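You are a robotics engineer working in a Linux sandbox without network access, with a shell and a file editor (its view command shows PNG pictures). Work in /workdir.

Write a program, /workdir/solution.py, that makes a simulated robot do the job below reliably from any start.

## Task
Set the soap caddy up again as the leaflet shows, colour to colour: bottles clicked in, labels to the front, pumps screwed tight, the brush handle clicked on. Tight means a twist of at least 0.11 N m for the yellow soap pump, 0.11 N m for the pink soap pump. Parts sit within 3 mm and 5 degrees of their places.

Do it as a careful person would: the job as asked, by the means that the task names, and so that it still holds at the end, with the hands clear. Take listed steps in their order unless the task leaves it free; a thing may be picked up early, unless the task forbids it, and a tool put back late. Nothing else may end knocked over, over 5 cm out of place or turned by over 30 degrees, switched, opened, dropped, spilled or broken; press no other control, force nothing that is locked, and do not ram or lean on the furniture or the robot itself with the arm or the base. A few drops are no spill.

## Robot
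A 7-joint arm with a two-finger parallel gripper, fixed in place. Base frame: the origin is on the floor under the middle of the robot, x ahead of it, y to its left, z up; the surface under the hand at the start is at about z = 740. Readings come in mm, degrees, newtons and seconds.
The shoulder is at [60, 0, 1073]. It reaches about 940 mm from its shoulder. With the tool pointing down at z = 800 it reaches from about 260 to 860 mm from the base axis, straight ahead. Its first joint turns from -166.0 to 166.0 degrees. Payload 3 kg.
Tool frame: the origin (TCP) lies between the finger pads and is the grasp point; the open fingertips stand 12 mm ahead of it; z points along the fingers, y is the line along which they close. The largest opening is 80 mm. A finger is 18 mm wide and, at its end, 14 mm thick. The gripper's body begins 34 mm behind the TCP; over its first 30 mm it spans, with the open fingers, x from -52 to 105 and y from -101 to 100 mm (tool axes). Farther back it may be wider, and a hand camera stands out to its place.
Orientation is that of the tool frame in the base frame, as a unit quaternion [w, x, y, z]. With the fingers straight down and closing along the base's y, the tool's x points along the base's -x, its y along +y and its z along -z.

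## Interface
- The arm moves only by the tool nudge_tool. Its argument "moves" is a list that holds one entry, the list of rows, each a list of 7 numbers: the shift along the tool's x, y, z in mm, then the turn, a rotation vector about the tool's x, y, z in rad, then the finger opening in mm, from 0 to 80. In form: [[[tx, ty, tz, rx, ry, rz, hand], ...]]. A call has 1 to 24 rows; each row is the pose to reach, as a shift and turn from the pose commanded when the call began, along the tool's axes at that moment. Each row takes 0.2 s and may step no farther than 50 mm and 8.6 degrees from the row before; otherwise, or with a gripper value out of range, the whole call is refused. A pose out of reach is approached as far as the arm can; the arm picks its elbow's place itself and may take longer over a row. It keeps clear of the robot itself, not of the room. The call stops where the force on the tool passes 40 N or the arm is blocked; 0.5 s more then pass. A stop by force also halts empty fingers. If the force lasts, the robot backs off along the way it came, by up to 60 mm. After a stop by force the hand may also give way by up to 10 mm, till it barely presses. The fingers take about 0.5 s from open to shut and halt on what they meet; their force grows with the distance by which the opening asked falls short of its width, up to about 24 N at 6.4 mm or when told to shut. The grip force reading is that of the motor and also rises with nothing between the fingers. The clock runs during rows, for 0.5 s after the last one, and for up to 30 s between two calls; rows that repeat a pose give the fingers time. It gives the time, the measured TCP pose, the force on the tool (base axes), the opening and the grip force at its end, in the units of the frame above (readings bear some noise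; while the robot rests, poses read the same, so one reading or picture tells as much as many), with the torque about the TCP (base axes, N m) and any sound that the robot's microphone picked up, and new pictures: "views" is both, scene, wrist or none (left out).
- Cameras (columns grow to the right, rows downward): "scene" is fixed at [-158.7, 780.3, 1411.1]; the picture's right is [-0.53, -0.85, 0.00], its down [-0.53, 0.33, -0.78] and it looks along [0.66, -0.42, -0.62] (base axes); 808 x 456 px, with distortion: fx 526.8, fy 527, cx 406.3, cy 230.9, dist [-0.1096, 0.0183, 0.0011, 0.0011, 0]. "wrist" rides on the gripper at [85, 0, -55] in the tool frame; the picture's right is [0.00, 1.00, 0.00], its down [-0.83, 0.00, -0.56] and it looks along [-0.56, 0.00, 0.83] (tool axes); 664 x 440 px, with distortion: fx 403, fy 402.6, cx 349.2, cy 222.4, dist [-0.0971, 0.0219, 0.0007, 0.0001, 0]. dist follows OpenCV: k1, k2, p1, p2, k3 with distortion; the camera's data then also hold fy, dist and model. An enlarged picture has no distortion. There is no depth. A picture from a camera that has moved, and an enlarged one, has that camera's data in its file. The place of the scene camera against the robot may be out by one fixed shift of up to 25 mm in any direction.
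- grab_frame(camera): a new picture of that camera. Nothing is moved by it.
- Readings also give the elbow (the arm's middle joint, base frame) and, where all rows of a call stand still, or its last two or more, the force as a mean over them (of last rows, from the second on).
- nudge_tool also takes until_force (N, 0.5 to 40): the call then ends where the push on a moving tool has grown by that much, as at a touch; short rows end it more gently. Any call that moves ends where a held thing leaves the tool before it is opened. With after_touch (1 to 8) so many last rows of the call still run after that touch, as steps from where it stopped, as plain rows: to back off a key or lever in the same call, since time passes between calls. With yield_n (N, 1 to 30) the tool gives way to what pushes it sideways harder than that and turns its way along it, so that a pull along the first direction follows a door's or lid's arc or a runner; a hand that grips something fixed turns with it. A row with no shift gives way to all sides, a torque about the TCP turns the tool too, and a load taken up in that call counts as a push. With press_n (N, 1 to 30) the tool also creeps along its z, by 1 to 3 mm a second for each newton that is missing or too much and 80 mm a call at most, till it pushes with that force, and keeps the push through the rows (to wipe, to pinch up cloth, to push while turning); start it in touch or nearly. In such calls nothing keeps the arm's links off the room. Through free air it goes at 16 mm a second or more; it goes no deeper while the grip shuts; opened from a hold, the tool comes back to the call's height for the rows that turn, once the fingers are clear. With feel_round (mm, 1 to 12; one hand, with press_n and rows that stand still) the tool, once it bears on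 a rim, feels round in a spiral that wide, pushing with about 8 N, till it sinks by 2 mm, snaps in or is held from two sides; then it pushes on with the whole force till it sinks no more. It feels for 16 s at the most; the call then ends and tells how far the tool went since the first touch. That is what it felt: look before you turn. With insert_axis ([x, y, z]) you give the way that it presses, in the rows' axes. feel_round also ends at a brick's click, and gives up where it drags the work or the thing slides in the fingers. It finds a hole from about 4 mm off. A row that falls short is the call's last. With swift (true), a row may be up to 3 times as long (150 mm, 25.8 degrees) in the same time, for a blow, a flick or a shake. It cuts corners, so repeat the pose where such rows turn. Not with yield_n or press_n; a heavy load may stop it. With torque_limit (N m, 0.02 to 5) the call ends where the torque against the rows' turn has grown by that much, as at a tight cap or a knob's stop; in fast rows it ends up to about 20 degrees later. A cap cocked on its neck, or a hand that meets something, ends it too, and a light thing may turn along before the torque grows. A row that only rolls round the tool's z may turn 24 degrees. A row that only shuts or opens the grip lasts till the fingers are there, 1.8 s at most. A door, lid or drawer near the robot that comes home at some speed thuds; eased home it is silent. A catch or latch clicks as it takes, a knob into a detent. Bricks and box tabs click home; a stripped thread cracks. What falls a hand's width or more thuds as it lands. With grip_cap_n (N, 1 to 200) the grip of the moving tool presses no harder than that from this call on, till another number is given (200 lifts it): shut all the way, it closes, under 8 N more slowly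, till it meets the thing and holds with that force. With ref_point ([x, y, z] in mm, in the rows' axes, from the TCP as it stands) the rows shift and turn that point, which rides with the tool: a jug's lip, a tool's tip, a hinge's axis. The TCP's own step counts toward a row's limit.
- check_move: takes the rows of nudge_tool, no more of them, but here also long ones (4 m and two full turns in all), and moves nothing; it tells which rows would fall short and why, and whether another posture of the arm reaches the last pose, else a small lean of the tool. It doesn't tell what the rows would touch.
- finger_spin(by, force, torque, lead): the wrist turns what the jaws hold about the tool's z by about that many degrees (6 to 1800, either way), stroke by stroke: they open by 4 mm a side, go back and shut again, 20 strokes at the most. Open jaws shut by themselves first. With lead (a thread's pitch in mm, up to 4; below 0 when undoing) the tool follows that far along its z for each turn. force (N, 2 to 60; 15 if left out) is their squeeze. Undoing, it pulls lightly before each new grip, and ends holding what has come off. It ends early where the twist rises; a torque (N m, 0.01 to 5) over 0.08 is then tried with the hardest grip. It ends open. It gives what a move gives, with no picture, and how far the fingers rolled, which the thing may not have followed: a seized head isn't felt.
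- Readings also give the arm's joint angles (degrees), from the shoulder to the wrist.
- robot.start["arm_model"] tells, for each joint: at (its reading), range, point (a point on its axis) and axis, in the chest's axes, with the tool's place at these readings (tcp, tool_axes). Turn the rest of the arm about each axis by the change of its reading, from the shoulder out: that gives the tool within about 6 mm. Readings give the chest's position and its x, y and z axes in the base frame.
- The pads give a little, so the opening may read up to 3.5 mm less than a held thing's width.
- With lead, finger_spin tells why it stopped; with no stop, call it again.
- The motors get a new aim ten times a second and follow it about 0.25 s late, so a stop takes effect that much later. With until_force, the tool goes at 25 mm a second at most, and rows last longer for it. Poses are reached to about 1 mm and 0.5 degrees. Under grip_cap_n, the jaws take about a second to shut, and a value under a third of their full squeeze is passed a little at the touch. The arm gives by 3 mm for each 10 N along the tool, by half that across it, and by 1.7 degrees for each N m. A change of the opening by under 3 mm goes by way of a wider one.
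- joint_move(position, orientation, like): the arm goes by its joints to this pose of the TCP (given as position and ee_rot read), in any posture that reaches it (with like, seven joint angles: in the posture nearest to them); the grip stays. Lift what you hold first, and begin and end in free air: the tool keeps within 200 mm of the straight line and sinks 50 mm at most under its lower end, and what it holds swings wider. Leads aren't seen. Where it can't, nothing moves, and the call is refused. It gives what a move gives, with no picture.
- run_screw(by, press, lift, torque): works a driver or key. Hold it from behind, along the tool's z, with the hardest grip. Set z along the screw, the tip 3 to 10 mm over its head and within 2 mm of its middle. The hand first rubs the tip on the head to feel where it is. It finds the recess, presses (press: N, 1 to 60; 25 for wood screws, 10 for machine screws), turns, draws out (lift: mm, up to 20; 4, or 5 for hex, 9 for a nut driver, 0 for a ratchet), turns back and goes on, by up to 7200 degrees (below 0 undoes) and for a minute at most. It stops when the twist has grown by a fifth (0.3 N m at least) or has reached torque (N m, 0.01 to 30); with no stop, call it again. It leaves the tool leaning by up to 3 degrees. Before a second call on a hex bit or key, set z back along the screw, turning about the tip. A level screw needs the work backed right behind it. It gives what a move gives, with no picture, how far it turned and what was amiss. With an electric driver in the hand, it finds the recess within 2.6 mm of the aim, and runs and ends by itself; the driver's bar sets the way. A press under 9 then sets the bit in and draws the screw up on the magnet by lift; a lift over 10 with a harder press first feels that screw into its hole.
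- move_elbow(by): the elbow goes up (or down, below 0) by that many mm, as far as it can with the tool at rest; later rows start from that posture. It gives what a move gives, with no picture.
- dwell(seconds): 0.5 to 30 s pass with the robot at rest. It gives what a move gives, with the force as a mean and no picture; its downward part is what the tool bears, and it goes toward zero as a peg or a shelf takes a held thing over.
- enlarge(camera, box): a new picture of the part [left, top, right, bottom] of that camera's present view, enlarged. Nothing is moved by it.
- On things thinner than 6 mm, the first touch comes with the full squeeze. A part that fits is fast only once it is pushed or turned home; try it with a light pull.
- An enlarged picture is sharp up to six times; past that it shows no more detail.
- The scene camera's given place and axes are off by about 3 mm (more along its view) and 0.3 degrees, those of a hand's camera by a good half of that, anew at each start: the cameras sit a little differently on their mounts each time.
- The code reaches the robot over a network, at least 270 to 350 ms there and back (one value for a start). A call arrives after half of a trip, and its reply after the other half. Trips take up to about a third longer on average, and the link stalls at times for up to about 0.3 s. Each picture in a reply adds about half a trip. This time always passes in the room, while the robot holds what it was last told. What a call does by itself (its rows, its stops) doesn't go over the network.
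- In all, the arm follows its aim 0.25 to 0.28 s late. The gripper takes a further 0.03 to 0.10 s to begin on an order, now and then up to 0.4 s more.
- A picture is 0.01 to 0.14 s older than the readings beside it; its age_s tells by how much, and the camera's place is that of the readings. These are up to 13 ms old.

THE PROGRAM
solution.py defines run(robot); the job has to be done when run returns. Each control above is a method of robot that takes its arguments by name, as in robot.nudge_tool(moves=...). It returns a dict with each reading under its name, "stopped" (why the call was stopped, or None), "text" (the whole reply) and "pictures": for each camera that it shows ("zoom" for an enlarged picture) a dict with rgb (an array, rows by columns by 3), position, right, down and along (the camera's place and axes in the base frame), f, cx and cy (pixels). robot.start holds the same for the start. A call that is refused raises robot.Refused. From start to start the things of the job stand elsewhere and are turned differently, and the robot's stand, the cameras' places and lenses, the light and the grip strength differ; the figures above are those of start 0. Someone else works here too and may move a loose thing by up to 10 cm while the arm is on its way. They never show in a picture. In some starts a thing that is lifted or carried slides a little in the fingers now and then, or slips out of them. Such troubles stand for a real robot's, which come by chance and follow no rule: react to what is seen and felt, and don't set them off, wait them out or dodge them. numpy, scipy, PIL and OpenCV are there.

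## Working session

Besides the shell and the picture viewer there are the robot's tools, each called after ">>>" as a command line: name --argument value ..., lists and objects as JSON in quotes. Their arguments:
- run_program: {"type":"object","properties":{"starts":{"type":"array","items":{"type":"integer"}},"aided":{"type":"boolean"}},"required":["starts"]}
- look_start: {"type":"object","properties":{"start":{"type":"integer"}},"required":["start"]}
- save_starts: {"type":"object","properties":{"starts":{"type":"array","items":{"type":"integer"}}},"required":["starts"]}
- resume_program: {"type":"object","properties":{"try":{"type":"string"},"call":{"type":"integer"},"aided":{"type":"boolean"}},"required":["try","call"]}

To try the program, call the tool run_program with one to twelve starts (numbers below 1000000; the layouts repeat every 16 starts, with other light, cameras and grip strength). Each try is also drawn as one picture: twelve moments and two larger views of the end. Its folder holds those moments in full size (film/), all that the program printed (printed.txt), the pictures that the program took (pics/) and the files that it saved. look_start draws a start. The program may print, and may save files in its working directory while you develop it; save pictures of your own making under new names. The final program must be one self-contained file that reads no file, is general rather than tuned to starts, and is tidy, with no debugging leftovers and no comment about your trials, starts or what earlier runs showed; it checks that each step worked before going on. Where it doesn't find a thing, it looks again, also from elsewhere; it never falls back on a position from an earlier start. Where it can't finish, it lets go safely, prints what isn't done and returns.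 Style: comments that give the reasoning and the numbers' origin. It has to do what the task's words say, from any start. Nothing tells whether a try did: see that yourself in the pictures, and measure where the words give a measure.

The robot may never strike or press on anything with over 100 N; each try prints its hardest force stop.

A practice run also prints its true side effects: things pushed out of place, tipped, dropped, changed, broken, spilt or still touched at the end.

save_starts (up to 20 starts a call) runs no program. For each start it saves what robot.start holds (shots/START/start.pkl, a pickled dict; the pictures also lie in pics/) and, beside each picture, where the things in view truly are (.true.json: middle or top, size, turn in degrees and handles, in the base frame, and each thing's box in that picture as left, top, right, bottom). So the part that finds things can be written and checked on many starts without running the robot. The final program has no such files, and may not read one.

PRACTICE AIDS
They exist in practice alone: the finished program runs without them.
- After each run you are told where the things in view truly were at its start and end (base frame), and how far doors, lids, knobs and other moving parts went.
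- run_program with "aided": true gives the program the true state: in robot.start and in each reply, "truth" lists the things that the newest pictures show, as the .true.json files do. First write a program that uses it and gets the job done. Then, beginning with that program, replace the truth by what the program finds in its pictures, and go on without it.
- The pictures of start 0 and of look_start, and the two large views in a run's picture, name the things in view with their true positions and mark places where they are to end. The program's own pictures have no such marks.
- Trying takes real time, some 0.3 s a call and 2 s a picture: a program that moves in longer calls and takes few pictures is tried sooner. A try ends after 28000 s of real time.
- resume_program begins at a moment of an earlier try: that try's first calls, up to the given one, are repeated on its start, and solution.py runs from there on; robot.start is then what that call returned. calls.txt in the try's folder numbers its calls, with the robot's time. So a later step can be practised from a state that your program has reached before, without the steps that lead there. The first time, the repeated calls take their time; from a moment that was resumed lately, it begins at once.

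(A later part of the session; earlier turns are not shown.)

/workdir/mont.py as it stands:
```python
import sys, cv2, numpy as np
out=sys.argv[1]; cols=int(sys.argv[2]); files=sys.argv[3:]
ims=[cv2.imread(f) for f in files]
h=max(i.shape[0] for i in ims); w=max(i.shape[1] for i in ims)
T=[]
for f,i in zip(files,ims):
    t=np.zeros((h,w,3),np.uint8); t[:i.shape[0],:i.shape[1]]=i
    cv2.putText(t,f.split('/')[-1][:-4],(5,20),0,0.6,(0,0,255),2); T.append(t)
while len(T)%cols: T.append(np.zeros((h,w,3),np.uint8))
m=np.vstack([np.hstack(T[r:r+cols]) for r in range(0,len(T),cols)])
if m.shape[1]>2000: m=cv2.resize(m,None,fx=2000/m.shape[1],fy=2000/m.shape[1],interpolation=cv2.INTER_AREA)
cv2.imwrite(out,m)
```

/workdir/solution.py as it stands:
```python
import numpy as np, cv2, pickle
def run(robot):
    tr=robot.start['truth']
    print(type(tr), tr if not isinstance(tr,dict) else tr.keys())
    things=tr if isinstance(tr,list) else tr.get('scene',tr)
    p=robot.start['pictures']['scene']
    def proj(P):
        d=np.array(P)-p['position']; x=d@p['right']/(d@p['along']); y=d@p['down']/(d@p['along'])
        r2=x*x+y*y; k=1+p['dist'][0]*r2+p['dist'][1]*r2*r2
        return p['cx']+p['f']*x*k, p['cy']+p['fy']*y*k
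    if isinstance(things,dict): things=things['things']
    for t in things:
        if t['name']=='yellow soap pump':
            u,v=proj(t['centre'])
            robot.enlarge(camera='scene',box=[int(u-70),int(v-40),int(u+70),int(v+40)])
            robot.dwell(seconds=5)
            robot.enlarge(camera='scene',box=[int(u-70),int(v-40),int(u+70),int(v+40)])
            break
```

View /workdir/tmp/a.png

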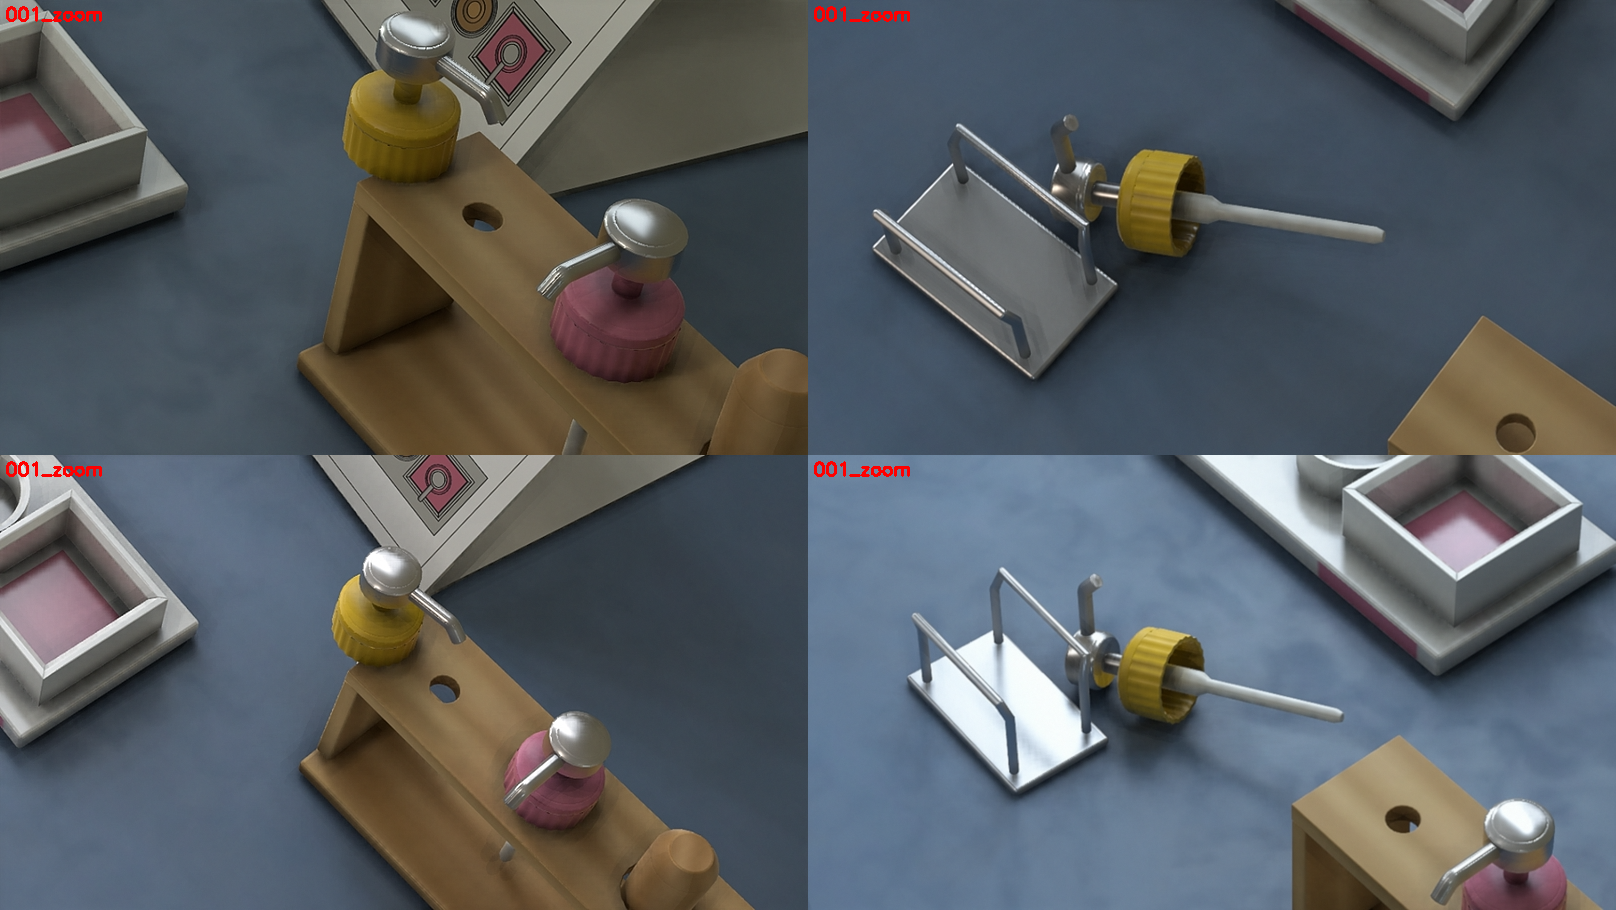

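```bash
mkdir -p /workdir/dev; cd /workdir/dev; cat > lib0.py <<'EOF'
import numpy as np, cv2, pickle, time
from scipy.spatial.transform import Rotation as Rot
np.set_printoptions(precision=2, suppress=True, linewidth=160)
def rz(d): return Rot.from_euler('z',d,degrees=True).as_matrix()
def ry(d): return Rot.from_euler('y',d,degrees=True).as_matrix()
def rx(d): return Rot.from_euler('x',d,degrees=True).as_matrix()
DOWN=np.diag([-1.,1,-1])
def T_(R=np.eye(3),p=(0,0,0)):
    T=np.eye(4); T[:3,:3]=R; T[:3,3]=p; return T
def down(p,yaw,lean=0): return T_(rz(yaw)@DOWN@ry(lean),p)
class A:
    def __init__(s,robot):
        s.r=robot; s.last=robot.start; s.hand=80.; s.log=[]; s.pics=[]
        s.note(robot.start)
    def note(s,r,tag=''):
        if 'position' in r: s.last=r
        for k,p in r.get('pictures',{}).items():
            s.pics.append(dict(p,kind=k,pose=s.pose(),truth=r.get('truth'),tag=tag,grip=s.last['grip_width']))
        return r
    def pose(s):
        w,x,y,z=s.last['ee_rot']; return T_(Rot.from_quat([x,y,z,w]).as_matrix(),s.last['position'])
    def rows(s,T,step=45,ang=8,hand=None,frm=None):
        P=s.pose(); D=np.linalg.inv(P)@T; rv=Rot.from_matrix(D[:3,:3]).as_rotvec(); t=D[:3,3]
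        n=int(max(1,np.ceil(np.linalg.norm(t)/step),np.ceil(np.degrees(np.linalg.norm(rv))/ang)))
        return [list(t*k/n)+list(rv*k/n)+[s.hand if hand is None else hand] for k in range(1,n+1)]
    def move(s,T,step=45,ang=8,hand=None,hold=0,**kw):
        if hand is not None: s.hand=hand
        while True:
            rows=s.rows(T,step,ang)
            more=len(rows)>24-hold
            rows=rows[:24-hold]; rows+= [rows[-1]]*hold
            r=s.note(s.r.nudge_tool(moves=[[[float(v) for v in q] for q in rows]],**kw))
            if r['stopped'] or not more: return r
    def shift(s,d,**kw):
        T=s.pose(); T[:3,3]+=d; return s.move(T,**kw)
    def grip(s,w,n=1,**kw):
        s.hand=w; return s.note(s.r.nudge_tool(moves=[[[0,0,0,0,0,0,float(w)]]*n],**kw))
    def grab(s,cam='wrist',tag=''):
        s.note(s.r.grab_frame(camera=cam),tag); return s.pics[-1]
    def zoom(s,cam,P,mm,tag=''):
        p=[q for q in s.pics if q['kind']==cam][-1]
        if cam=='wrist':
            D=s.pose()@np.linalg.inv(p['pose']); p=dict(p,position=D[:3,:3]@p['position']+D[:3,3],right=D[:3,:3]@p['right'],down=D[:3,:3]@p['down'],along=D[:3,:3]@p['along'])
        d=np.array(P)-p['position']; z=d@p['along']; x=d@p['right']/z; y=d@p['down']/z
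        r2=x*x+y*y; k=1+p['dist'][0]*r2+p['dist'][1]*r2*r2
        u,v=p['cx']+p['f']*x*k, p['cy']+p['fy']*y*k; h=mm*p['f']/z
        H,W=p['rgb'].shape[:2]
        box=[int(max(0,u-h)),int(max(0,v-h)),int(min(W,u+h)),int(min(H,v+h))]
        s.note(s.r.enlarge(camera=cam,box=box),tag+':'+cam); return s.pics[-1]
    def truth(s,name):
        for p in s.pics[::-1]:
            for t in p['truth'] or []:
                if t['name']==name: return t
    def show(s,tag,r=None):
        r=r or s.last
        print(tag,'|',r['text'].replace('\n','; ').split('; elbow')[0], '|', r['text'].split('1.0]]')[-1].replace('\n','; '),'| stop:',r['stopped'])
    def save(s,name='pics.pkl'):
        pickle.dump(s.pics,open(name,'wb'))
    def view(s,P,yaw,dist,elev):
        """camera looks at P from azimuth yaw, elevation elev"""
        R=rz(yaw)@DOWN@ry(-(elev-55.8)*-1)
        al=R@np.array([-0.5621,0,0.8271]); c=np.array(P)-al*dist
        return T_(R,c-R@np.array([85,0,-55.]))
EOF
cat > e1.py <<'EOF'
def run(robot):
    a=A(robot)
    print(a.view([0,0,0],0,200,90), a.view([0,0,0],0,200,40))
    tr={t['name']:t for t in robot.start['truth']}
    def look(name,P,yaw,dist,elev,mm):
        T=a.view(P,yaw,dist,elev)
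        U=a.pose(); U[2,3]=max(U[2,3],980); a.move(U)
        V=T.copy(); V[2,3]=max(V[2,3],980); a.move(V)
        r=a.move(T); a.show(name,r); print(T[:3,3])
        a.grab('wrist',name)
        a.zoom('wrist',P,mm,name)
    c=np.array(tr['soap caddy']['centre']); y=tr['soap caddy']['yaw']
    ex=rz(y)[:,0]
    print(robot.check_move(moves=[[[0,0,100,0,0,0,80],[-900,0,100,0,0,0,80]]]))
    look('caddy',c,y+90,300,85,165)
    look('caddyL',c-ex*75,y+90,230,80,85)
    look('caddyR',c+ex*75,y+90,230,80,85)
    look('caddyL',c-ex*75,y+90,270,50,85)
    look('caddyR',c+ex*75,y+90,270,50,85)
    look('caddyR',c+ex*75,y+0,270,55,85)
    look('caddyL',c-ex*75,y+180,270,55,85)
    for n,mm in [('sponge rack',55),('scouring sponge',55),('brush head',35),('dish soap bottle',70),('hand soap bottle',70),('pink soap pump',80)]:
        c=np.array(tr[n]['centre']); az=np.degrees(np.arctan2(c[1],c[0]-60))
        look(n,c,az,250,85,mm)
        look(n,c,az-50,290,50,mm)
        look(n,c,az+50,290,50,mm)
    a.save()
EOF
cat lib0.py e1.py > ../solution.py; cd ..; python3 -c "
exec(open('dev/lib0.py').read())
a=A.__new__(A)
for e in (90,40):
    T=a.view([0,0,0],0,200,e); print(T, T[:3,:3]@np.array([-0.5621,0,0.8271]))
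"
```

```text
[[ -0.83   0.    -0.56  39.39]
 [  0.     1.     0.     0.  ]
 [  0.56   0.    -0.83 106.74]
 [  0.     0.     0.     1.  ]] [ 0.  0. -1.]
[[ -0.96   0.     0.27 -56.45]
 [  0.     1.     0.     0.  ]
 [ -0.27   0.    -0.96  98.78]
 [  0.     0.     0.     1.  ]] [ 0.77  0.   -0.64]
```

>>> run_program --starts '[12]' --aided true

```text
start 12: the program ran to its end; ended at 154 s after 126 calls; force stops 0; side effects: none; picture: runs/004_start12/film.png
truly, at the start (base frame, mm): soap caddy middle [556.0, 387.0, 760.0], turned -87.0 degrees; sponge rack middle [289.0, 603.0, 763.0], turned 130.0 degrees; scouring sponge middle [459.0, 211.0, 768.0], turned -76.0 degrees; brush head middle [235.0, 478.0, 763.0], turned 141.0 degrees; dish soap bottle middle [390.0, 778.0, 796.0], turned -171.0 degrees; yellow soap pump middle [729.0, 265.0, 811.0], turned -42.0 degrees; hand soap bottle middle [409.0, 541.0, 796.0], turned -51.0 degrees; pink soap pump middle [770.0, 228.0, 811.0], turned -42.0 degrees; brush handle middle [818.0, 199.0, 806.0], turned -42.0 degrees
truly, at the end (base frame, mm): soap caddy middle [556.0, 387.0, 760.0], turned -87.0 degrees; scouring sponge middle [459.0, 211.0, 768.0], turned -76.0 degrees; brush head middle [235.0, 478.0, 763.0], turned 141.0 degrees; dish soap bottle middle [390.0, 778.0, 796.0], turned -171.0 degrees; yellow soap pump middle [729.0, 265.0, 811.0], turned -42.0 degrees; hand soap bottle middle [409.0, 541.0, 796.0], turned -51.0 degrees; pink soap pump middle [770.0, 228.0, 811.0], turned -42.0 degrees; brush handle middle [818.0, 199.0, 806.0], turned -42.0 degrees; drying stand middle [777.0, 236.0, 781.0], turned -42.0 degrees
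; grip_width: 79.9; grip_force: 0.1; joint angles: [72.5, 67.5, -24.8, 24.6, 19.5, 107.6, -23.1] |  | stop: None
[399.99 801.55 955.58]
dish soap bottle | t: 107.7; position: [297.2, 750.3, 972.6]; ee_rot: [0.049, -0.152, 0.987, 0.007]; force: [-0.1, -0.1, -0.5]; wrist_torque: [-0.01, 0.01, 0.05]; grip_width: 79.9; grip_force: 0.0; joint angles: [90.4, 54.6, -31.4, 56.2, 21.7, 71.4, 47.5] |  | stop: None
[297.92 749.82 972.03]
dish soap bottle | t: 115.7; position: [434.4, 692.2, 971.9]; ee_rot: [-0.025, 0.852, -0.522, -0.042]; force: [-0.6, 0.3, 0.5]; wrist_torque: [-0.01, -0.02, 0.0]; grip_width: 79.9; grip_force: 0.1; joint angles: [67.6, 51.3, -12.7, 56.5, 15.5, 70.4, -62.1] |  | stop: None
[433.74 692.22 972.03]
hand soap bottle | t: 121.9; position: [423.5, 562.7, 956.3]; ee_rot: [-0.221, -0.462, 0.851, -0.117]; force: [-0.2, 0.3, -0.3]; wrist_torque: [-0.06, -0.02, -0.04]; grip_width: 79.9; grip_force: 0.1; joint angles: [69.2, 54.7, -23.7, 52.1, 16.5, 105.3, -7.0] |  | stop: None
[422.86 562.49 955.58]
hand soap bottle | t: 127.4; position: [313.1, 528.5, 971.6]; ee_rot: [0.051, -0.067, 0.996, 0.004]; force: [-0.2, -0.3, -0.4]; wrist_torque: [-0.03, 0.02, 0.03]; grip_width: 79.9; grip_force: 0.1; joint angles: [104.7, 15.1, -40.6, 119.9, 6.8, 45.4, 53.0] |  | stop: None
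[313.46 528.98 972.03]
hand soap bottle | t: 133.6; position: [437.4, 448.8, 972.8]; ee_rot: [-0.032, 0.804, -0.592, -0.041]; force: [-0.7, -0.9, 0.7]; wrist_torque: [-0.02, -0.04, -0.04]; grip_width: 79.9; grip_force: 0.1; joint angles: [79.8, 13.6, -32.0, 119.4, 16.9, 46.9, -69.8] |  | stop: None
[437.43 449.   972.03]
pink soap pump | t: 141.1; position: [710.4, 284.5, 980.1]; ee_rot: [-0.192, -0.331, 0.924, -0.021]; force: [-0.3, 0.1, -0.3]; wrist_torque: [-0.02, 0.0, -0.03]; grip_width: 79.9; grip_force: 0.0; joint angles: [32.9, 67.3, -34.4, 26.5, 28.3, 112.3, -21.6] |  | stop: None
[794.35 235.82 970.58]
pink soap pump | t: 146.9; position: [689.1, 280.1, 987.1]; ee_rot: [0.044, 0.274, 0.961, -0.014]; force: [0.1, 0.0, -1.0]; wrist_torque: [-0.01, 0.02, -0.02]; grip_width: 79.9; grip_force: 0.0; joint angles: [68.0, 40.6, -54.5, 92.2, 31.7, 61.9, 38.6] |  | stop: None
[688.52 279.31 987.03]
pink soap pump | t: 153.3; position: [733.9, 138.7, 986.5]; ee_rot: [0.04, -0.556, 0.83, 0.028]; force: [0.3, 0.2, 0.1]; wrist_torque: [-0.02, 0.01, -0.01]; grip_width: 79.9; grip_force: 0.1; joint angles: [40.8, 32.6, -36.8, 92.8, 27.5, 60.1, -72.5] |  | stop: None
[733.62 138.85 987.03]
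```

```bash
cd /workdir; ls runs/004_start12; head -c 1500 runs/004_start12/printed.txt | tail -c 1100; python3 mont.py tmp/a.png 3 $(ls runs/004_start12/pics/*zoom*.png | head -12); python3 mont.py tmp/b.png 3 $(ls runs/004_start12/pics/*zoom*.png | tail -13|head -12)
```

```text
calls.txt
film
film.png
pics
pics.pkl
printed.txt
solution.py
pose from here)', 'would fall short': 'row 2 (row 2: the arm is stretched; short by 455.0 mm and 0.0 degrees; no clear posture reaches the last pose from here)', 'truth': [{'name': 'soap caddy', 'centre': [556.0, 387.0, 760.0], 'size': [310.0, 100.0, 40.0], 'yaw': -87.0, 'tilt': 0, 'foot_top_z': [740.0, 780.0]}, {'name': 'sponge rack', 'centre': [289.0, 603.0, 763.0], 'size': [76.0, 46.0, 46.0], 'yaw': 130.0, 'tilt': 0, 'foot_top_z': [740.0, 786.0]}, {'name': 'scouring sponge', 'centre': [459.0, 211.0, 768.0], 'size': [74.0, 27.0, 56.0], 'yaw': -76.0, 'tilt': 0, 'foot_top_z': [740.0, 796.0]}, {'name': 'brush head', 'centre': [235.0, 478.0, 763.0], 'size': [42.0, 42.0, 47.0], 'yaw': 141.0, 'tilt': 0, 'foot_top_z': [740.0, 787.0]}, {'name': 'dish soap bottle', 'centre': [390.0, 778.0, 796.0], 'size': [54.0, 54.0, 112.0], 'yaw': -171.0, 'tilt': 0, 'foot_top_z': [740.0, 852.0]}, {'name': 'yellow soap pump', 'centre': [729.0, 265.0, 811.0], 'size': [34.0, 54.0, 118.0], 'yaw': -42.0, 'tilt': 0, 'foot_top_z': [752.0, 870.0]}, {'name': 'hand soap bottle', 'centre': [409.0, 541.0, 796.0], 'si
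```

View /workdir/tmp/a.png

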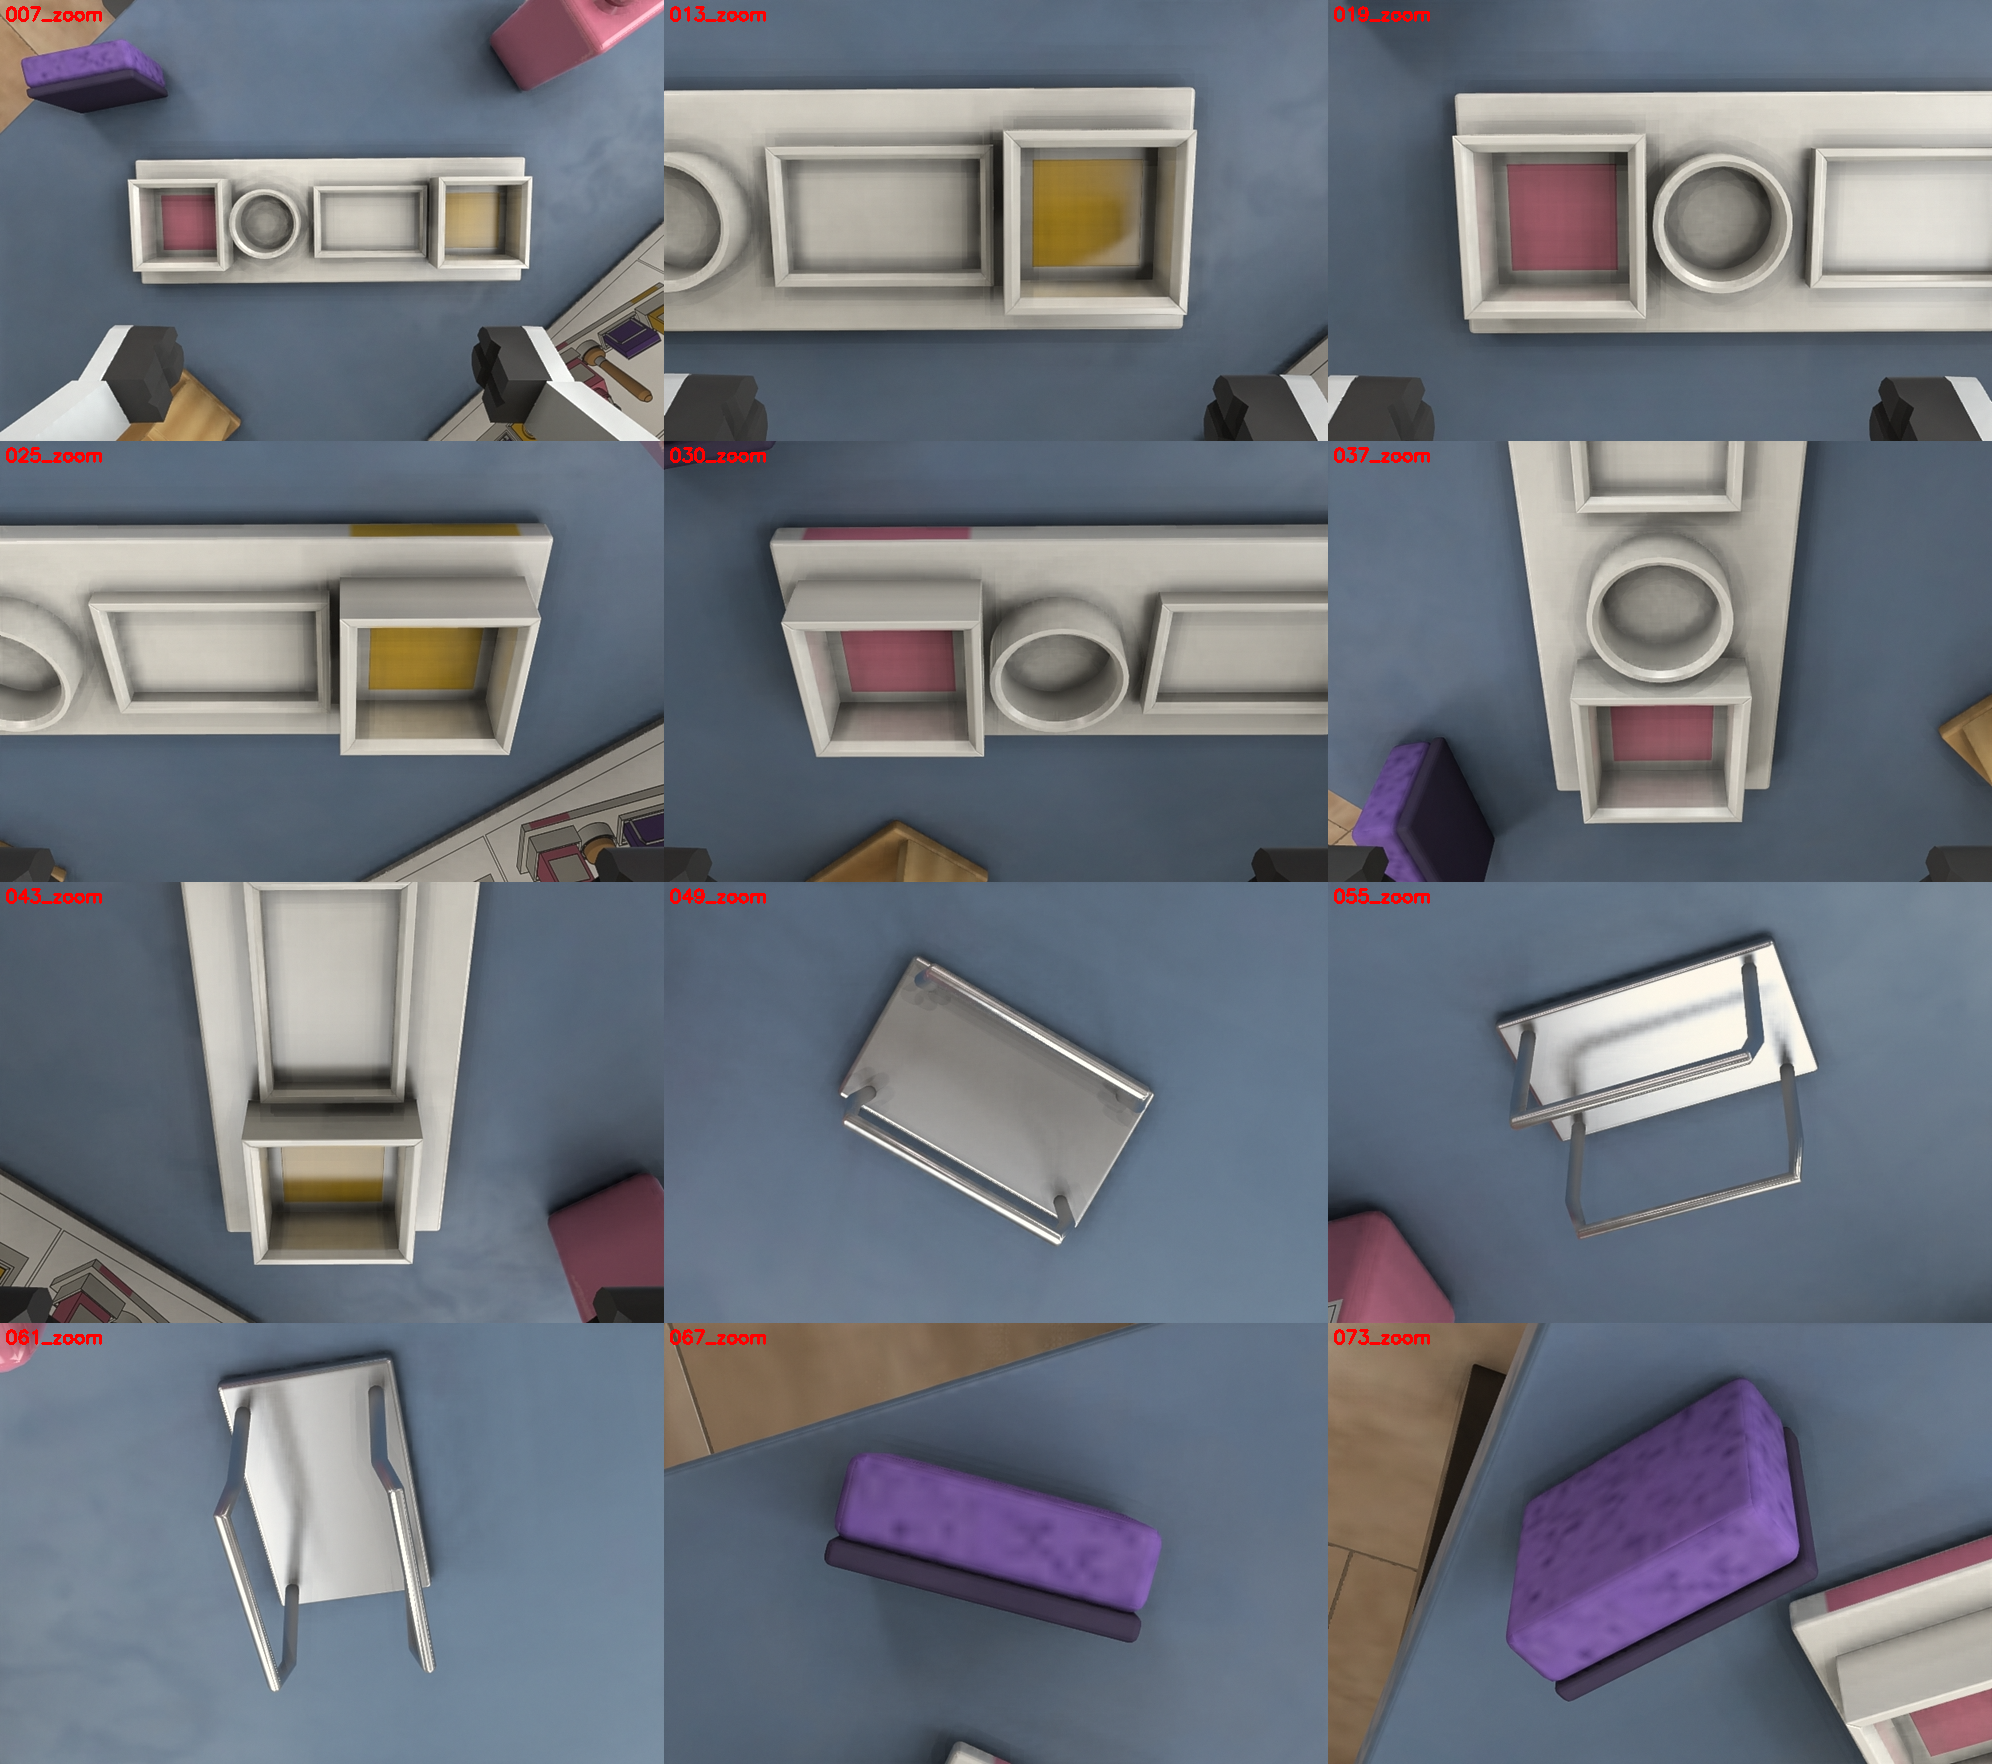

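View /workdir/tmp/b.png

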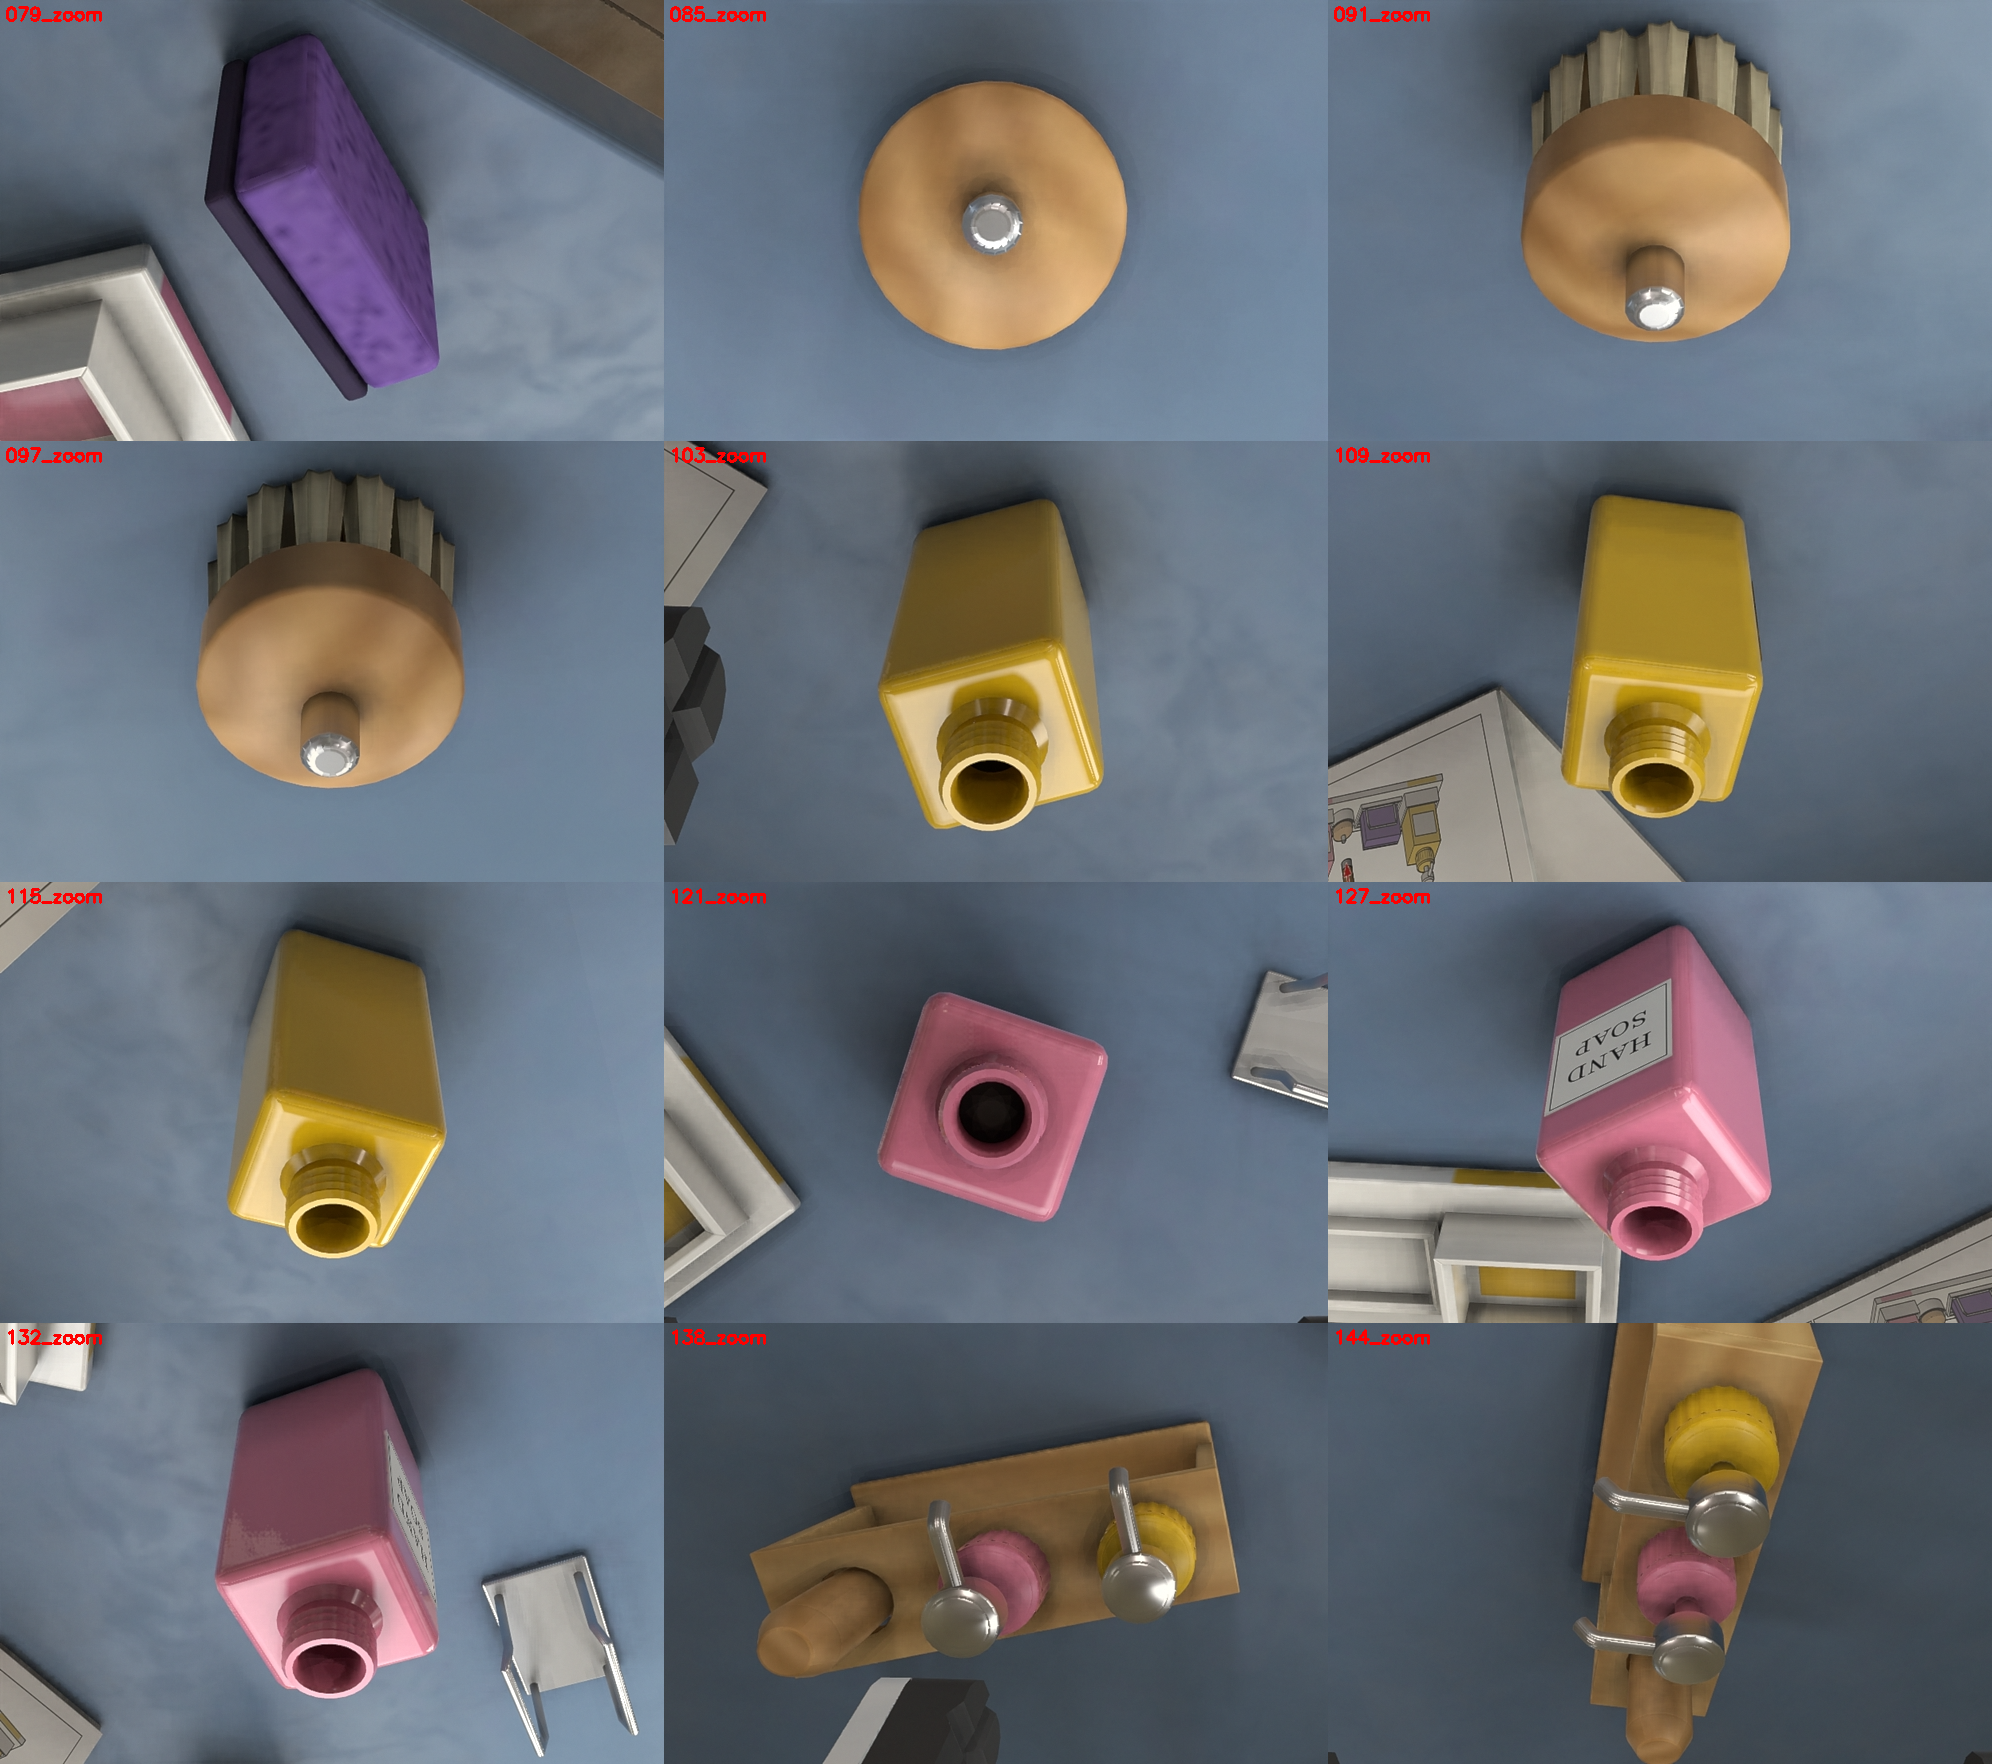

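```bash
cd /workdir/dev; cat > ortho.py <<'EOF'
import pickle, numpy as np, cv2
exec(open('/workdir/dev/lib0.py').read())
def proj(p,P):
    d=P-p['position']; z=d@p['along']; x=d@p['right']/z; y=d@p['down']/z
    if 'dist' in p:
        k1,k2,p1,p2,k3=p['dist']; r2=x*x+y*y; k=1+k1*r2+k2*r2*r2
        x,y=x*k+2*p1*x*y+p2*(r2+2*x*x), y*k+p1*(r2+2*y*y)+2*p2*x*y
    return np.stack([p['cx']+p['f']*x,p['cy']+p.get('fy',p['f'])*y],-1)
def ortho(p,O,ex,ey,xr,yr,s=5,grid=10):
    X,Y=np.meshgrid(np.arange(xr[0],xr[1],1/s),np.arange(yr[1],yr[0],-1/s))
    uv=proj(p,O+X[...,None]*ex+Y[...,None]*ey).astype(np.float32)
    im=cv2.remap(p['rgb'][...,::-1].copy(),uv[...,0],uv[...,1],cv2.INTER_CUBIC)
    o=im.copy()
    for x in range(int(np.ceil(xr[0]/grid))*grid,int(xr[1]),grid):
        u=int(round((x-xr[0])*s)); cv2.line(o,(u,0),(u,im.shape[0]),(0,255,0),1); cv2.putText(im,str(x),(u+2,12),0,0.35,(0,0,255))
    for y in range(int(np.ceil(yr[0]/grid))*grid,int(yr[1]),grid):
        v=int(round((yr[1]-y)*s)); cv2.line(o,(0,v),(im.shape[1],v),(0,255,0),1); cv2.putText(im,str(y),(2,v-2),0,0.35,(0,0,255))
    return cv2.addWeighted(im,0.75,o,0.25,0)
EOF
python3 -c "
exec(open('ortho.py').read())
P=[p for p in pickle.load(open('../runs/004_start12/pics.pkl','rb')) if p['kind']=='zoom']
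R=rz(-87)
a=np.hstack([ortho(P[1],np.array([556,387,780.]),R[:,0],R[:,1],(-165,0),(-60,60)),ortho(P[2],np.array([556,387,780.]),R[:,0],R[:,1],(0,165),(-60,60))])
b=np.hstack([ortho(P[1],np.array([556,387,752.]),R[:,0],R[:,1],(-165,0),(-60,60)),ortho(P[2],np.array([556,387,752.]),R[:,0],R[:,1],(0,165),(-60,60))])
cv2.imwrite('../tmp/a.png',np.vstack([a,b]))
"
```

```text
(no output)
```

View /workdir/tmp/a.png

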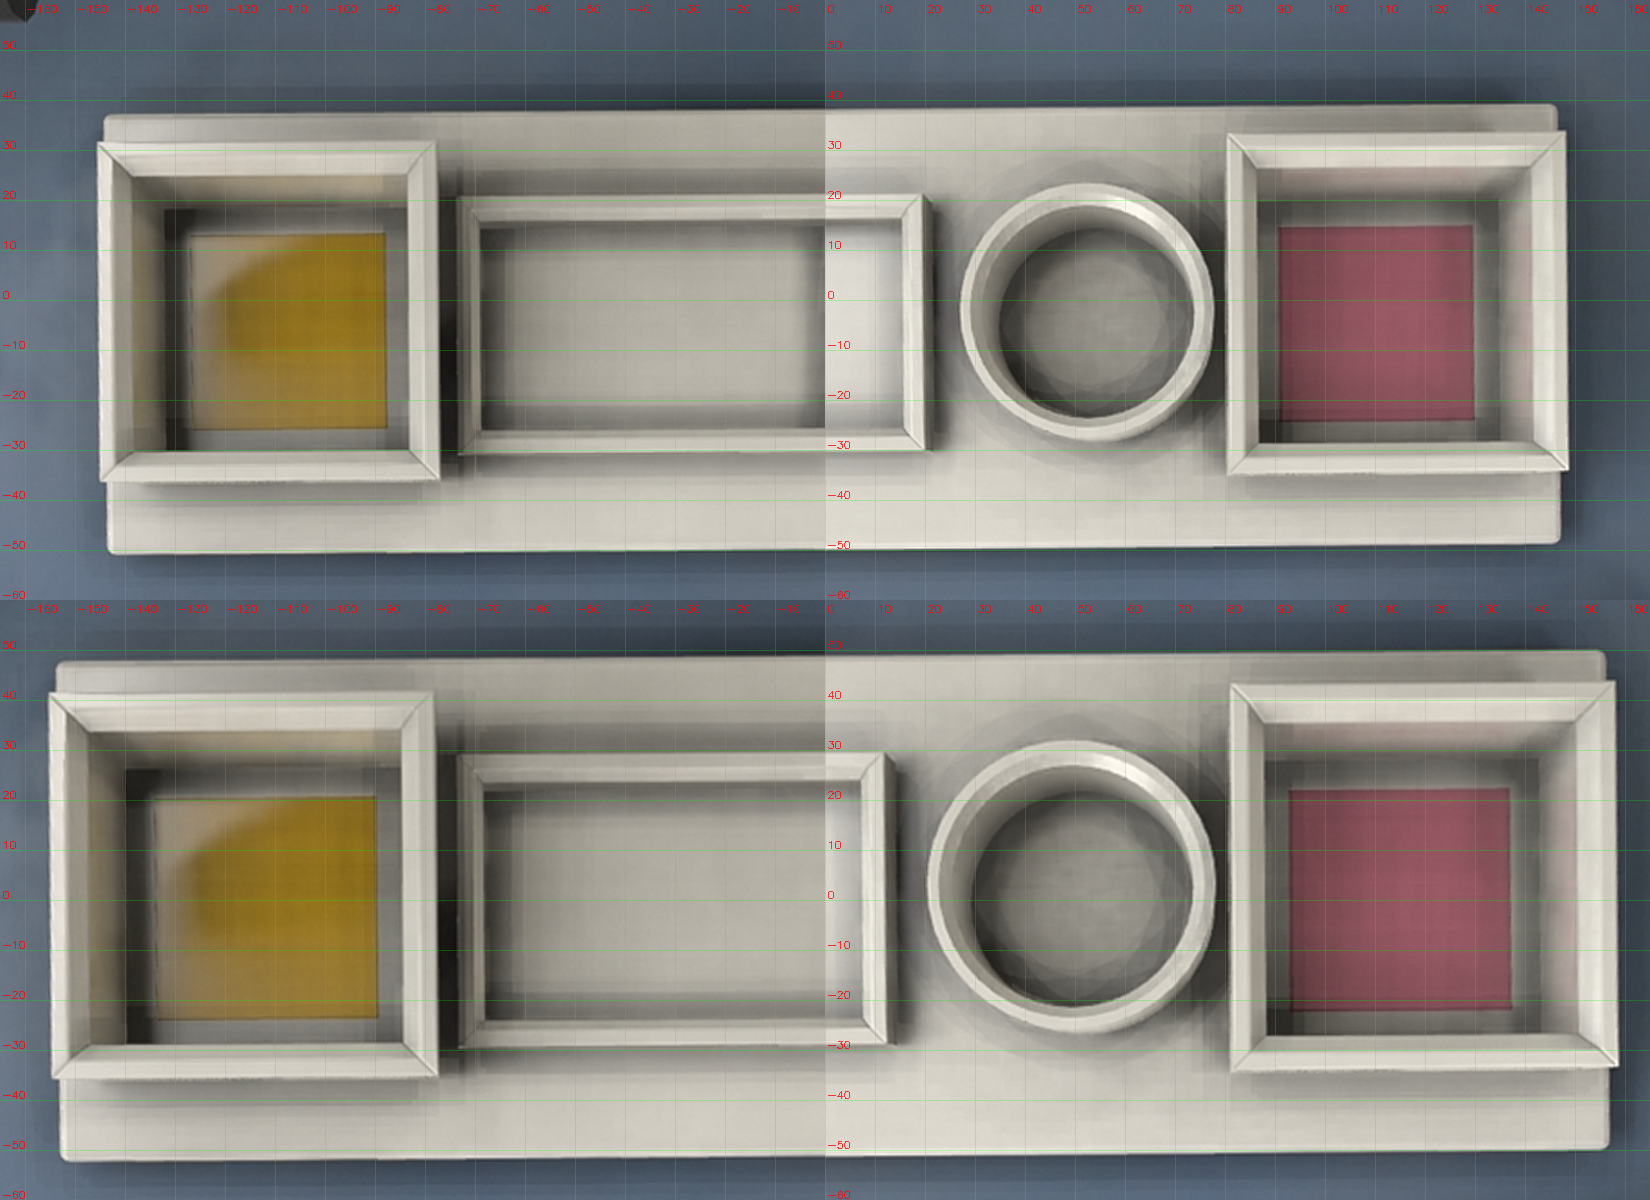

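```bash
cd /workdir/dev; cat > e2.py <<'EOF'
def run(robot):
    a=A(robot)
    sc=robot.start['pictures']['scene']['position']
    P=np.array([330,200,1150.])
    d=sc-P; az=np.degrees(np.arctan2(d[1],d[0])); el=np.degrees(np.arcsin(d[2]/np.linalg.norm(d)))
    print(az,el)
    tilt=Rot.from_rotvec(rz(az)[:,1]*np.radians(-el)).as_matrix()
    for k in (0,90,180,270):
        yaw=(az+k+180)%360-180
        if yaw<-100: yaw+=360
        T=T_(tilt@rz(yaw)@DOWN,P)
        q=Rot.from_matrix(T[:3,:3]).as_quat()
        try:
            r=a.note(robot.joint_move(position=list(P),orientation=[q[3],q[0],q[1],q[2]],like=[30,0,0,110,0,60,30-yaw]))
        except robot.Refused as e:
            print('ref',e); continue
        a.show('jm',r)
        a.zoom('scene',P+T[:3,2]*-80,130,'hand')
        a.zoom('scene',P+T[:3,2]*-15,60,'hand')
    for w in (80,40,10,0):
        a.grip(w,3); a.show('g'); a.grab('wrist','fingers')
    a.save()
EOF
cat lib0.py e2.py > ../solution.py
```

```text
(no output)
```

>>> run_program --starts '[8]'

```text
start 8: the program ran to its end; ended at 24 s after 20 calls; force stops 0; side effects: none; picture: runs/005_start8/film.png
truly, at the start (base frame, mm): soap caddy middle [536.0, 285.0, 760.0], turned -42.0 degrees; sponge rack middle [431.0, 622.0, 763.0], turned -3.0 degrees; scouring sponge middle [325.0, 257.0, 768.0], turned -95.0 degrees; brush head middle [590.0, 389.0, 763.0], turned 98.0 degrees; dish soap bottle middle [215.0, 566.0, 796.0], turned 164.0 degrees; yellow soap pump middle [762.0, 212.0, 811.0], turned -71.0 degrees; hand soap bottle middle [272.0, 412.0, 796.0], turned -113.0 degrees; pink soap pump middle [780.0, 160.0, 811.0], turned -71.0 degrees; brush handle middle [808.0, 112.0, 806.0], turned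 -71.0 degrees
truly, at the end (base frame, mm): soap caddy middle [536.0, 285.0, 760.0], turned -42.0 degrees; sponge rack middle [431.0, 622.0, 763.0], turned -3.0 degrees; scouring sponge middle [325.0, 257.0, 768.0], turned -95.0 degrees; brush head middle [590.0, 389.0, 763.0], turned 98.0 degrees; dish soap bottle middle [215.0, 566.0, 796.0], turned 164.0 degrees; yellow soap pump middle [762.0, 212.0, 811.0], turned -71.0 degrees; hand soap bottle middle [272.0, 412.0, 796.0], turned -113.0 degrees; pink soap pump middle [780.0, 160.0, 811.0], turned -71.0 degrees; brush handle middle [808.0, 112.0, 806.0], turned -71.0 degrees
-70.9728418902443 16.172565744278042
jm | t: 2.6; position: [330.1, 199.5, 1149.6]; ee_rot: [0.115, 0.574, 0.806, -0.082]; force: [0.2, 1.0, -0.9]; wrist_torque: [-0.03, 0.08, -0.02]; grip_width: 80.1; grip_force: 0.1; joint angles: [11.3, -42.0, 26.4, 141.6, 1.5, 80.6, 101.6] |  | stop: None
jm | t: 6.3; position: [330.3, 199.8, 1150.2]; ee_rot: [0.023, -0.163, 0.977, -0.137]; force: [-0.6, -0.6, -0.4]; wrist_torque: [-0.01, 0.01, 0.01]; grip_width: 80.1; grip_force: 0.0; joint angles: [45.7, -36.6, -0.7, 140.9, -14.8, 83.2, 28.9] |  | stop: None
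jm | t: 10.4; position: [329.5, 200.2, 1150.1]; ee_rot: [0.081, 0.806, -0.575, 0.115]; force: [0.4, 0.3, 0.8]; wrist_torque: [0.02, 0.02, 0.0]; grip_width: 80.1; grip_force: 0.1; joint angles: [46.3, -36.7, -1.0, 141.0, -15.2, 83.2, -60.6] |  | stop: None
jm | t: 14.6; position: [330.0, 200.5, 1150.0]; ee_rot: [0.137, 0.976, 0.165, 0.023]; force: [-0.4, -0.3, -1.1]; wrist_torque: [0.0, 0.01, -0.01]; grip_width: 80.1; grip_force: 0.1; joint angles: [38.9, -36.7, 4.8, 141.1, -11.9, 82.3, -154.3] |  | stop: None
g | t: 17.0; position: [330.0, 200.3, 1150.0]; ee_rot: [0.138, 0.976, 0.164, 0.023]; force: [-0.3, 0.4, -1.0]; mean force: [0.26, -0.01, -0.17]; wrist_torque: [0.0, 0.0, 0.04]; grip_width: 80.1; grip_force: 0.1; joint angles: [38.9, -36.8, 4.8, 141.1, -11.9, 82.3, -154.2] |  | stop: None
g | t: 19.1; position: [330.0, 200.3, 1150.0]; ee_rot: [0.138, 0.976, 0.164, 0.023]; force: [-0.7, -0.1, 0.1]; mean force: [0.2, -0.03, 0.17]; wrist_torque: [0.03, -0.03, 0.03]; grip_width: 39.9; grip_force: 0.0; joint angles: [38.9, -36.8, 4.8, 141.1, -11.9, 82.3, -154.2] |  | stop: None
g | t: 21.1; position: [330.0, 200.3, 1150.0]; ee_rot: [0.138, 0.976, 0.164, 0.023]; force: [0.5, 0.2, 0.0]; mean force: [-0.1, -0.34, 0.14]; wrist_torque: [0.03, -0.01, -0.02]; grip_width: 9.8; grip_force: 0.0; joint angles: [38.9, -36.8, 4.8, 141.1, -11.9, 82.3, -154.2] |  | stop: None
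g | t: 23.2; position: [330.0, 200.3, 1150.0]; ee_rot: [0.138, 0.976, 0.164, 0.023]; force: [0.2, 0.0, 0.6]; mean force: [0.08, 0.03, -0.03]; wrist_torque: [-0.04, -0.05, -0.02]; grip_width: 0.0; grip_force: 27.1; joint angles: [38.9, -36.8, 4.8, 141.1, -11.9, 82.3, -154.2] |  | stop: None
```

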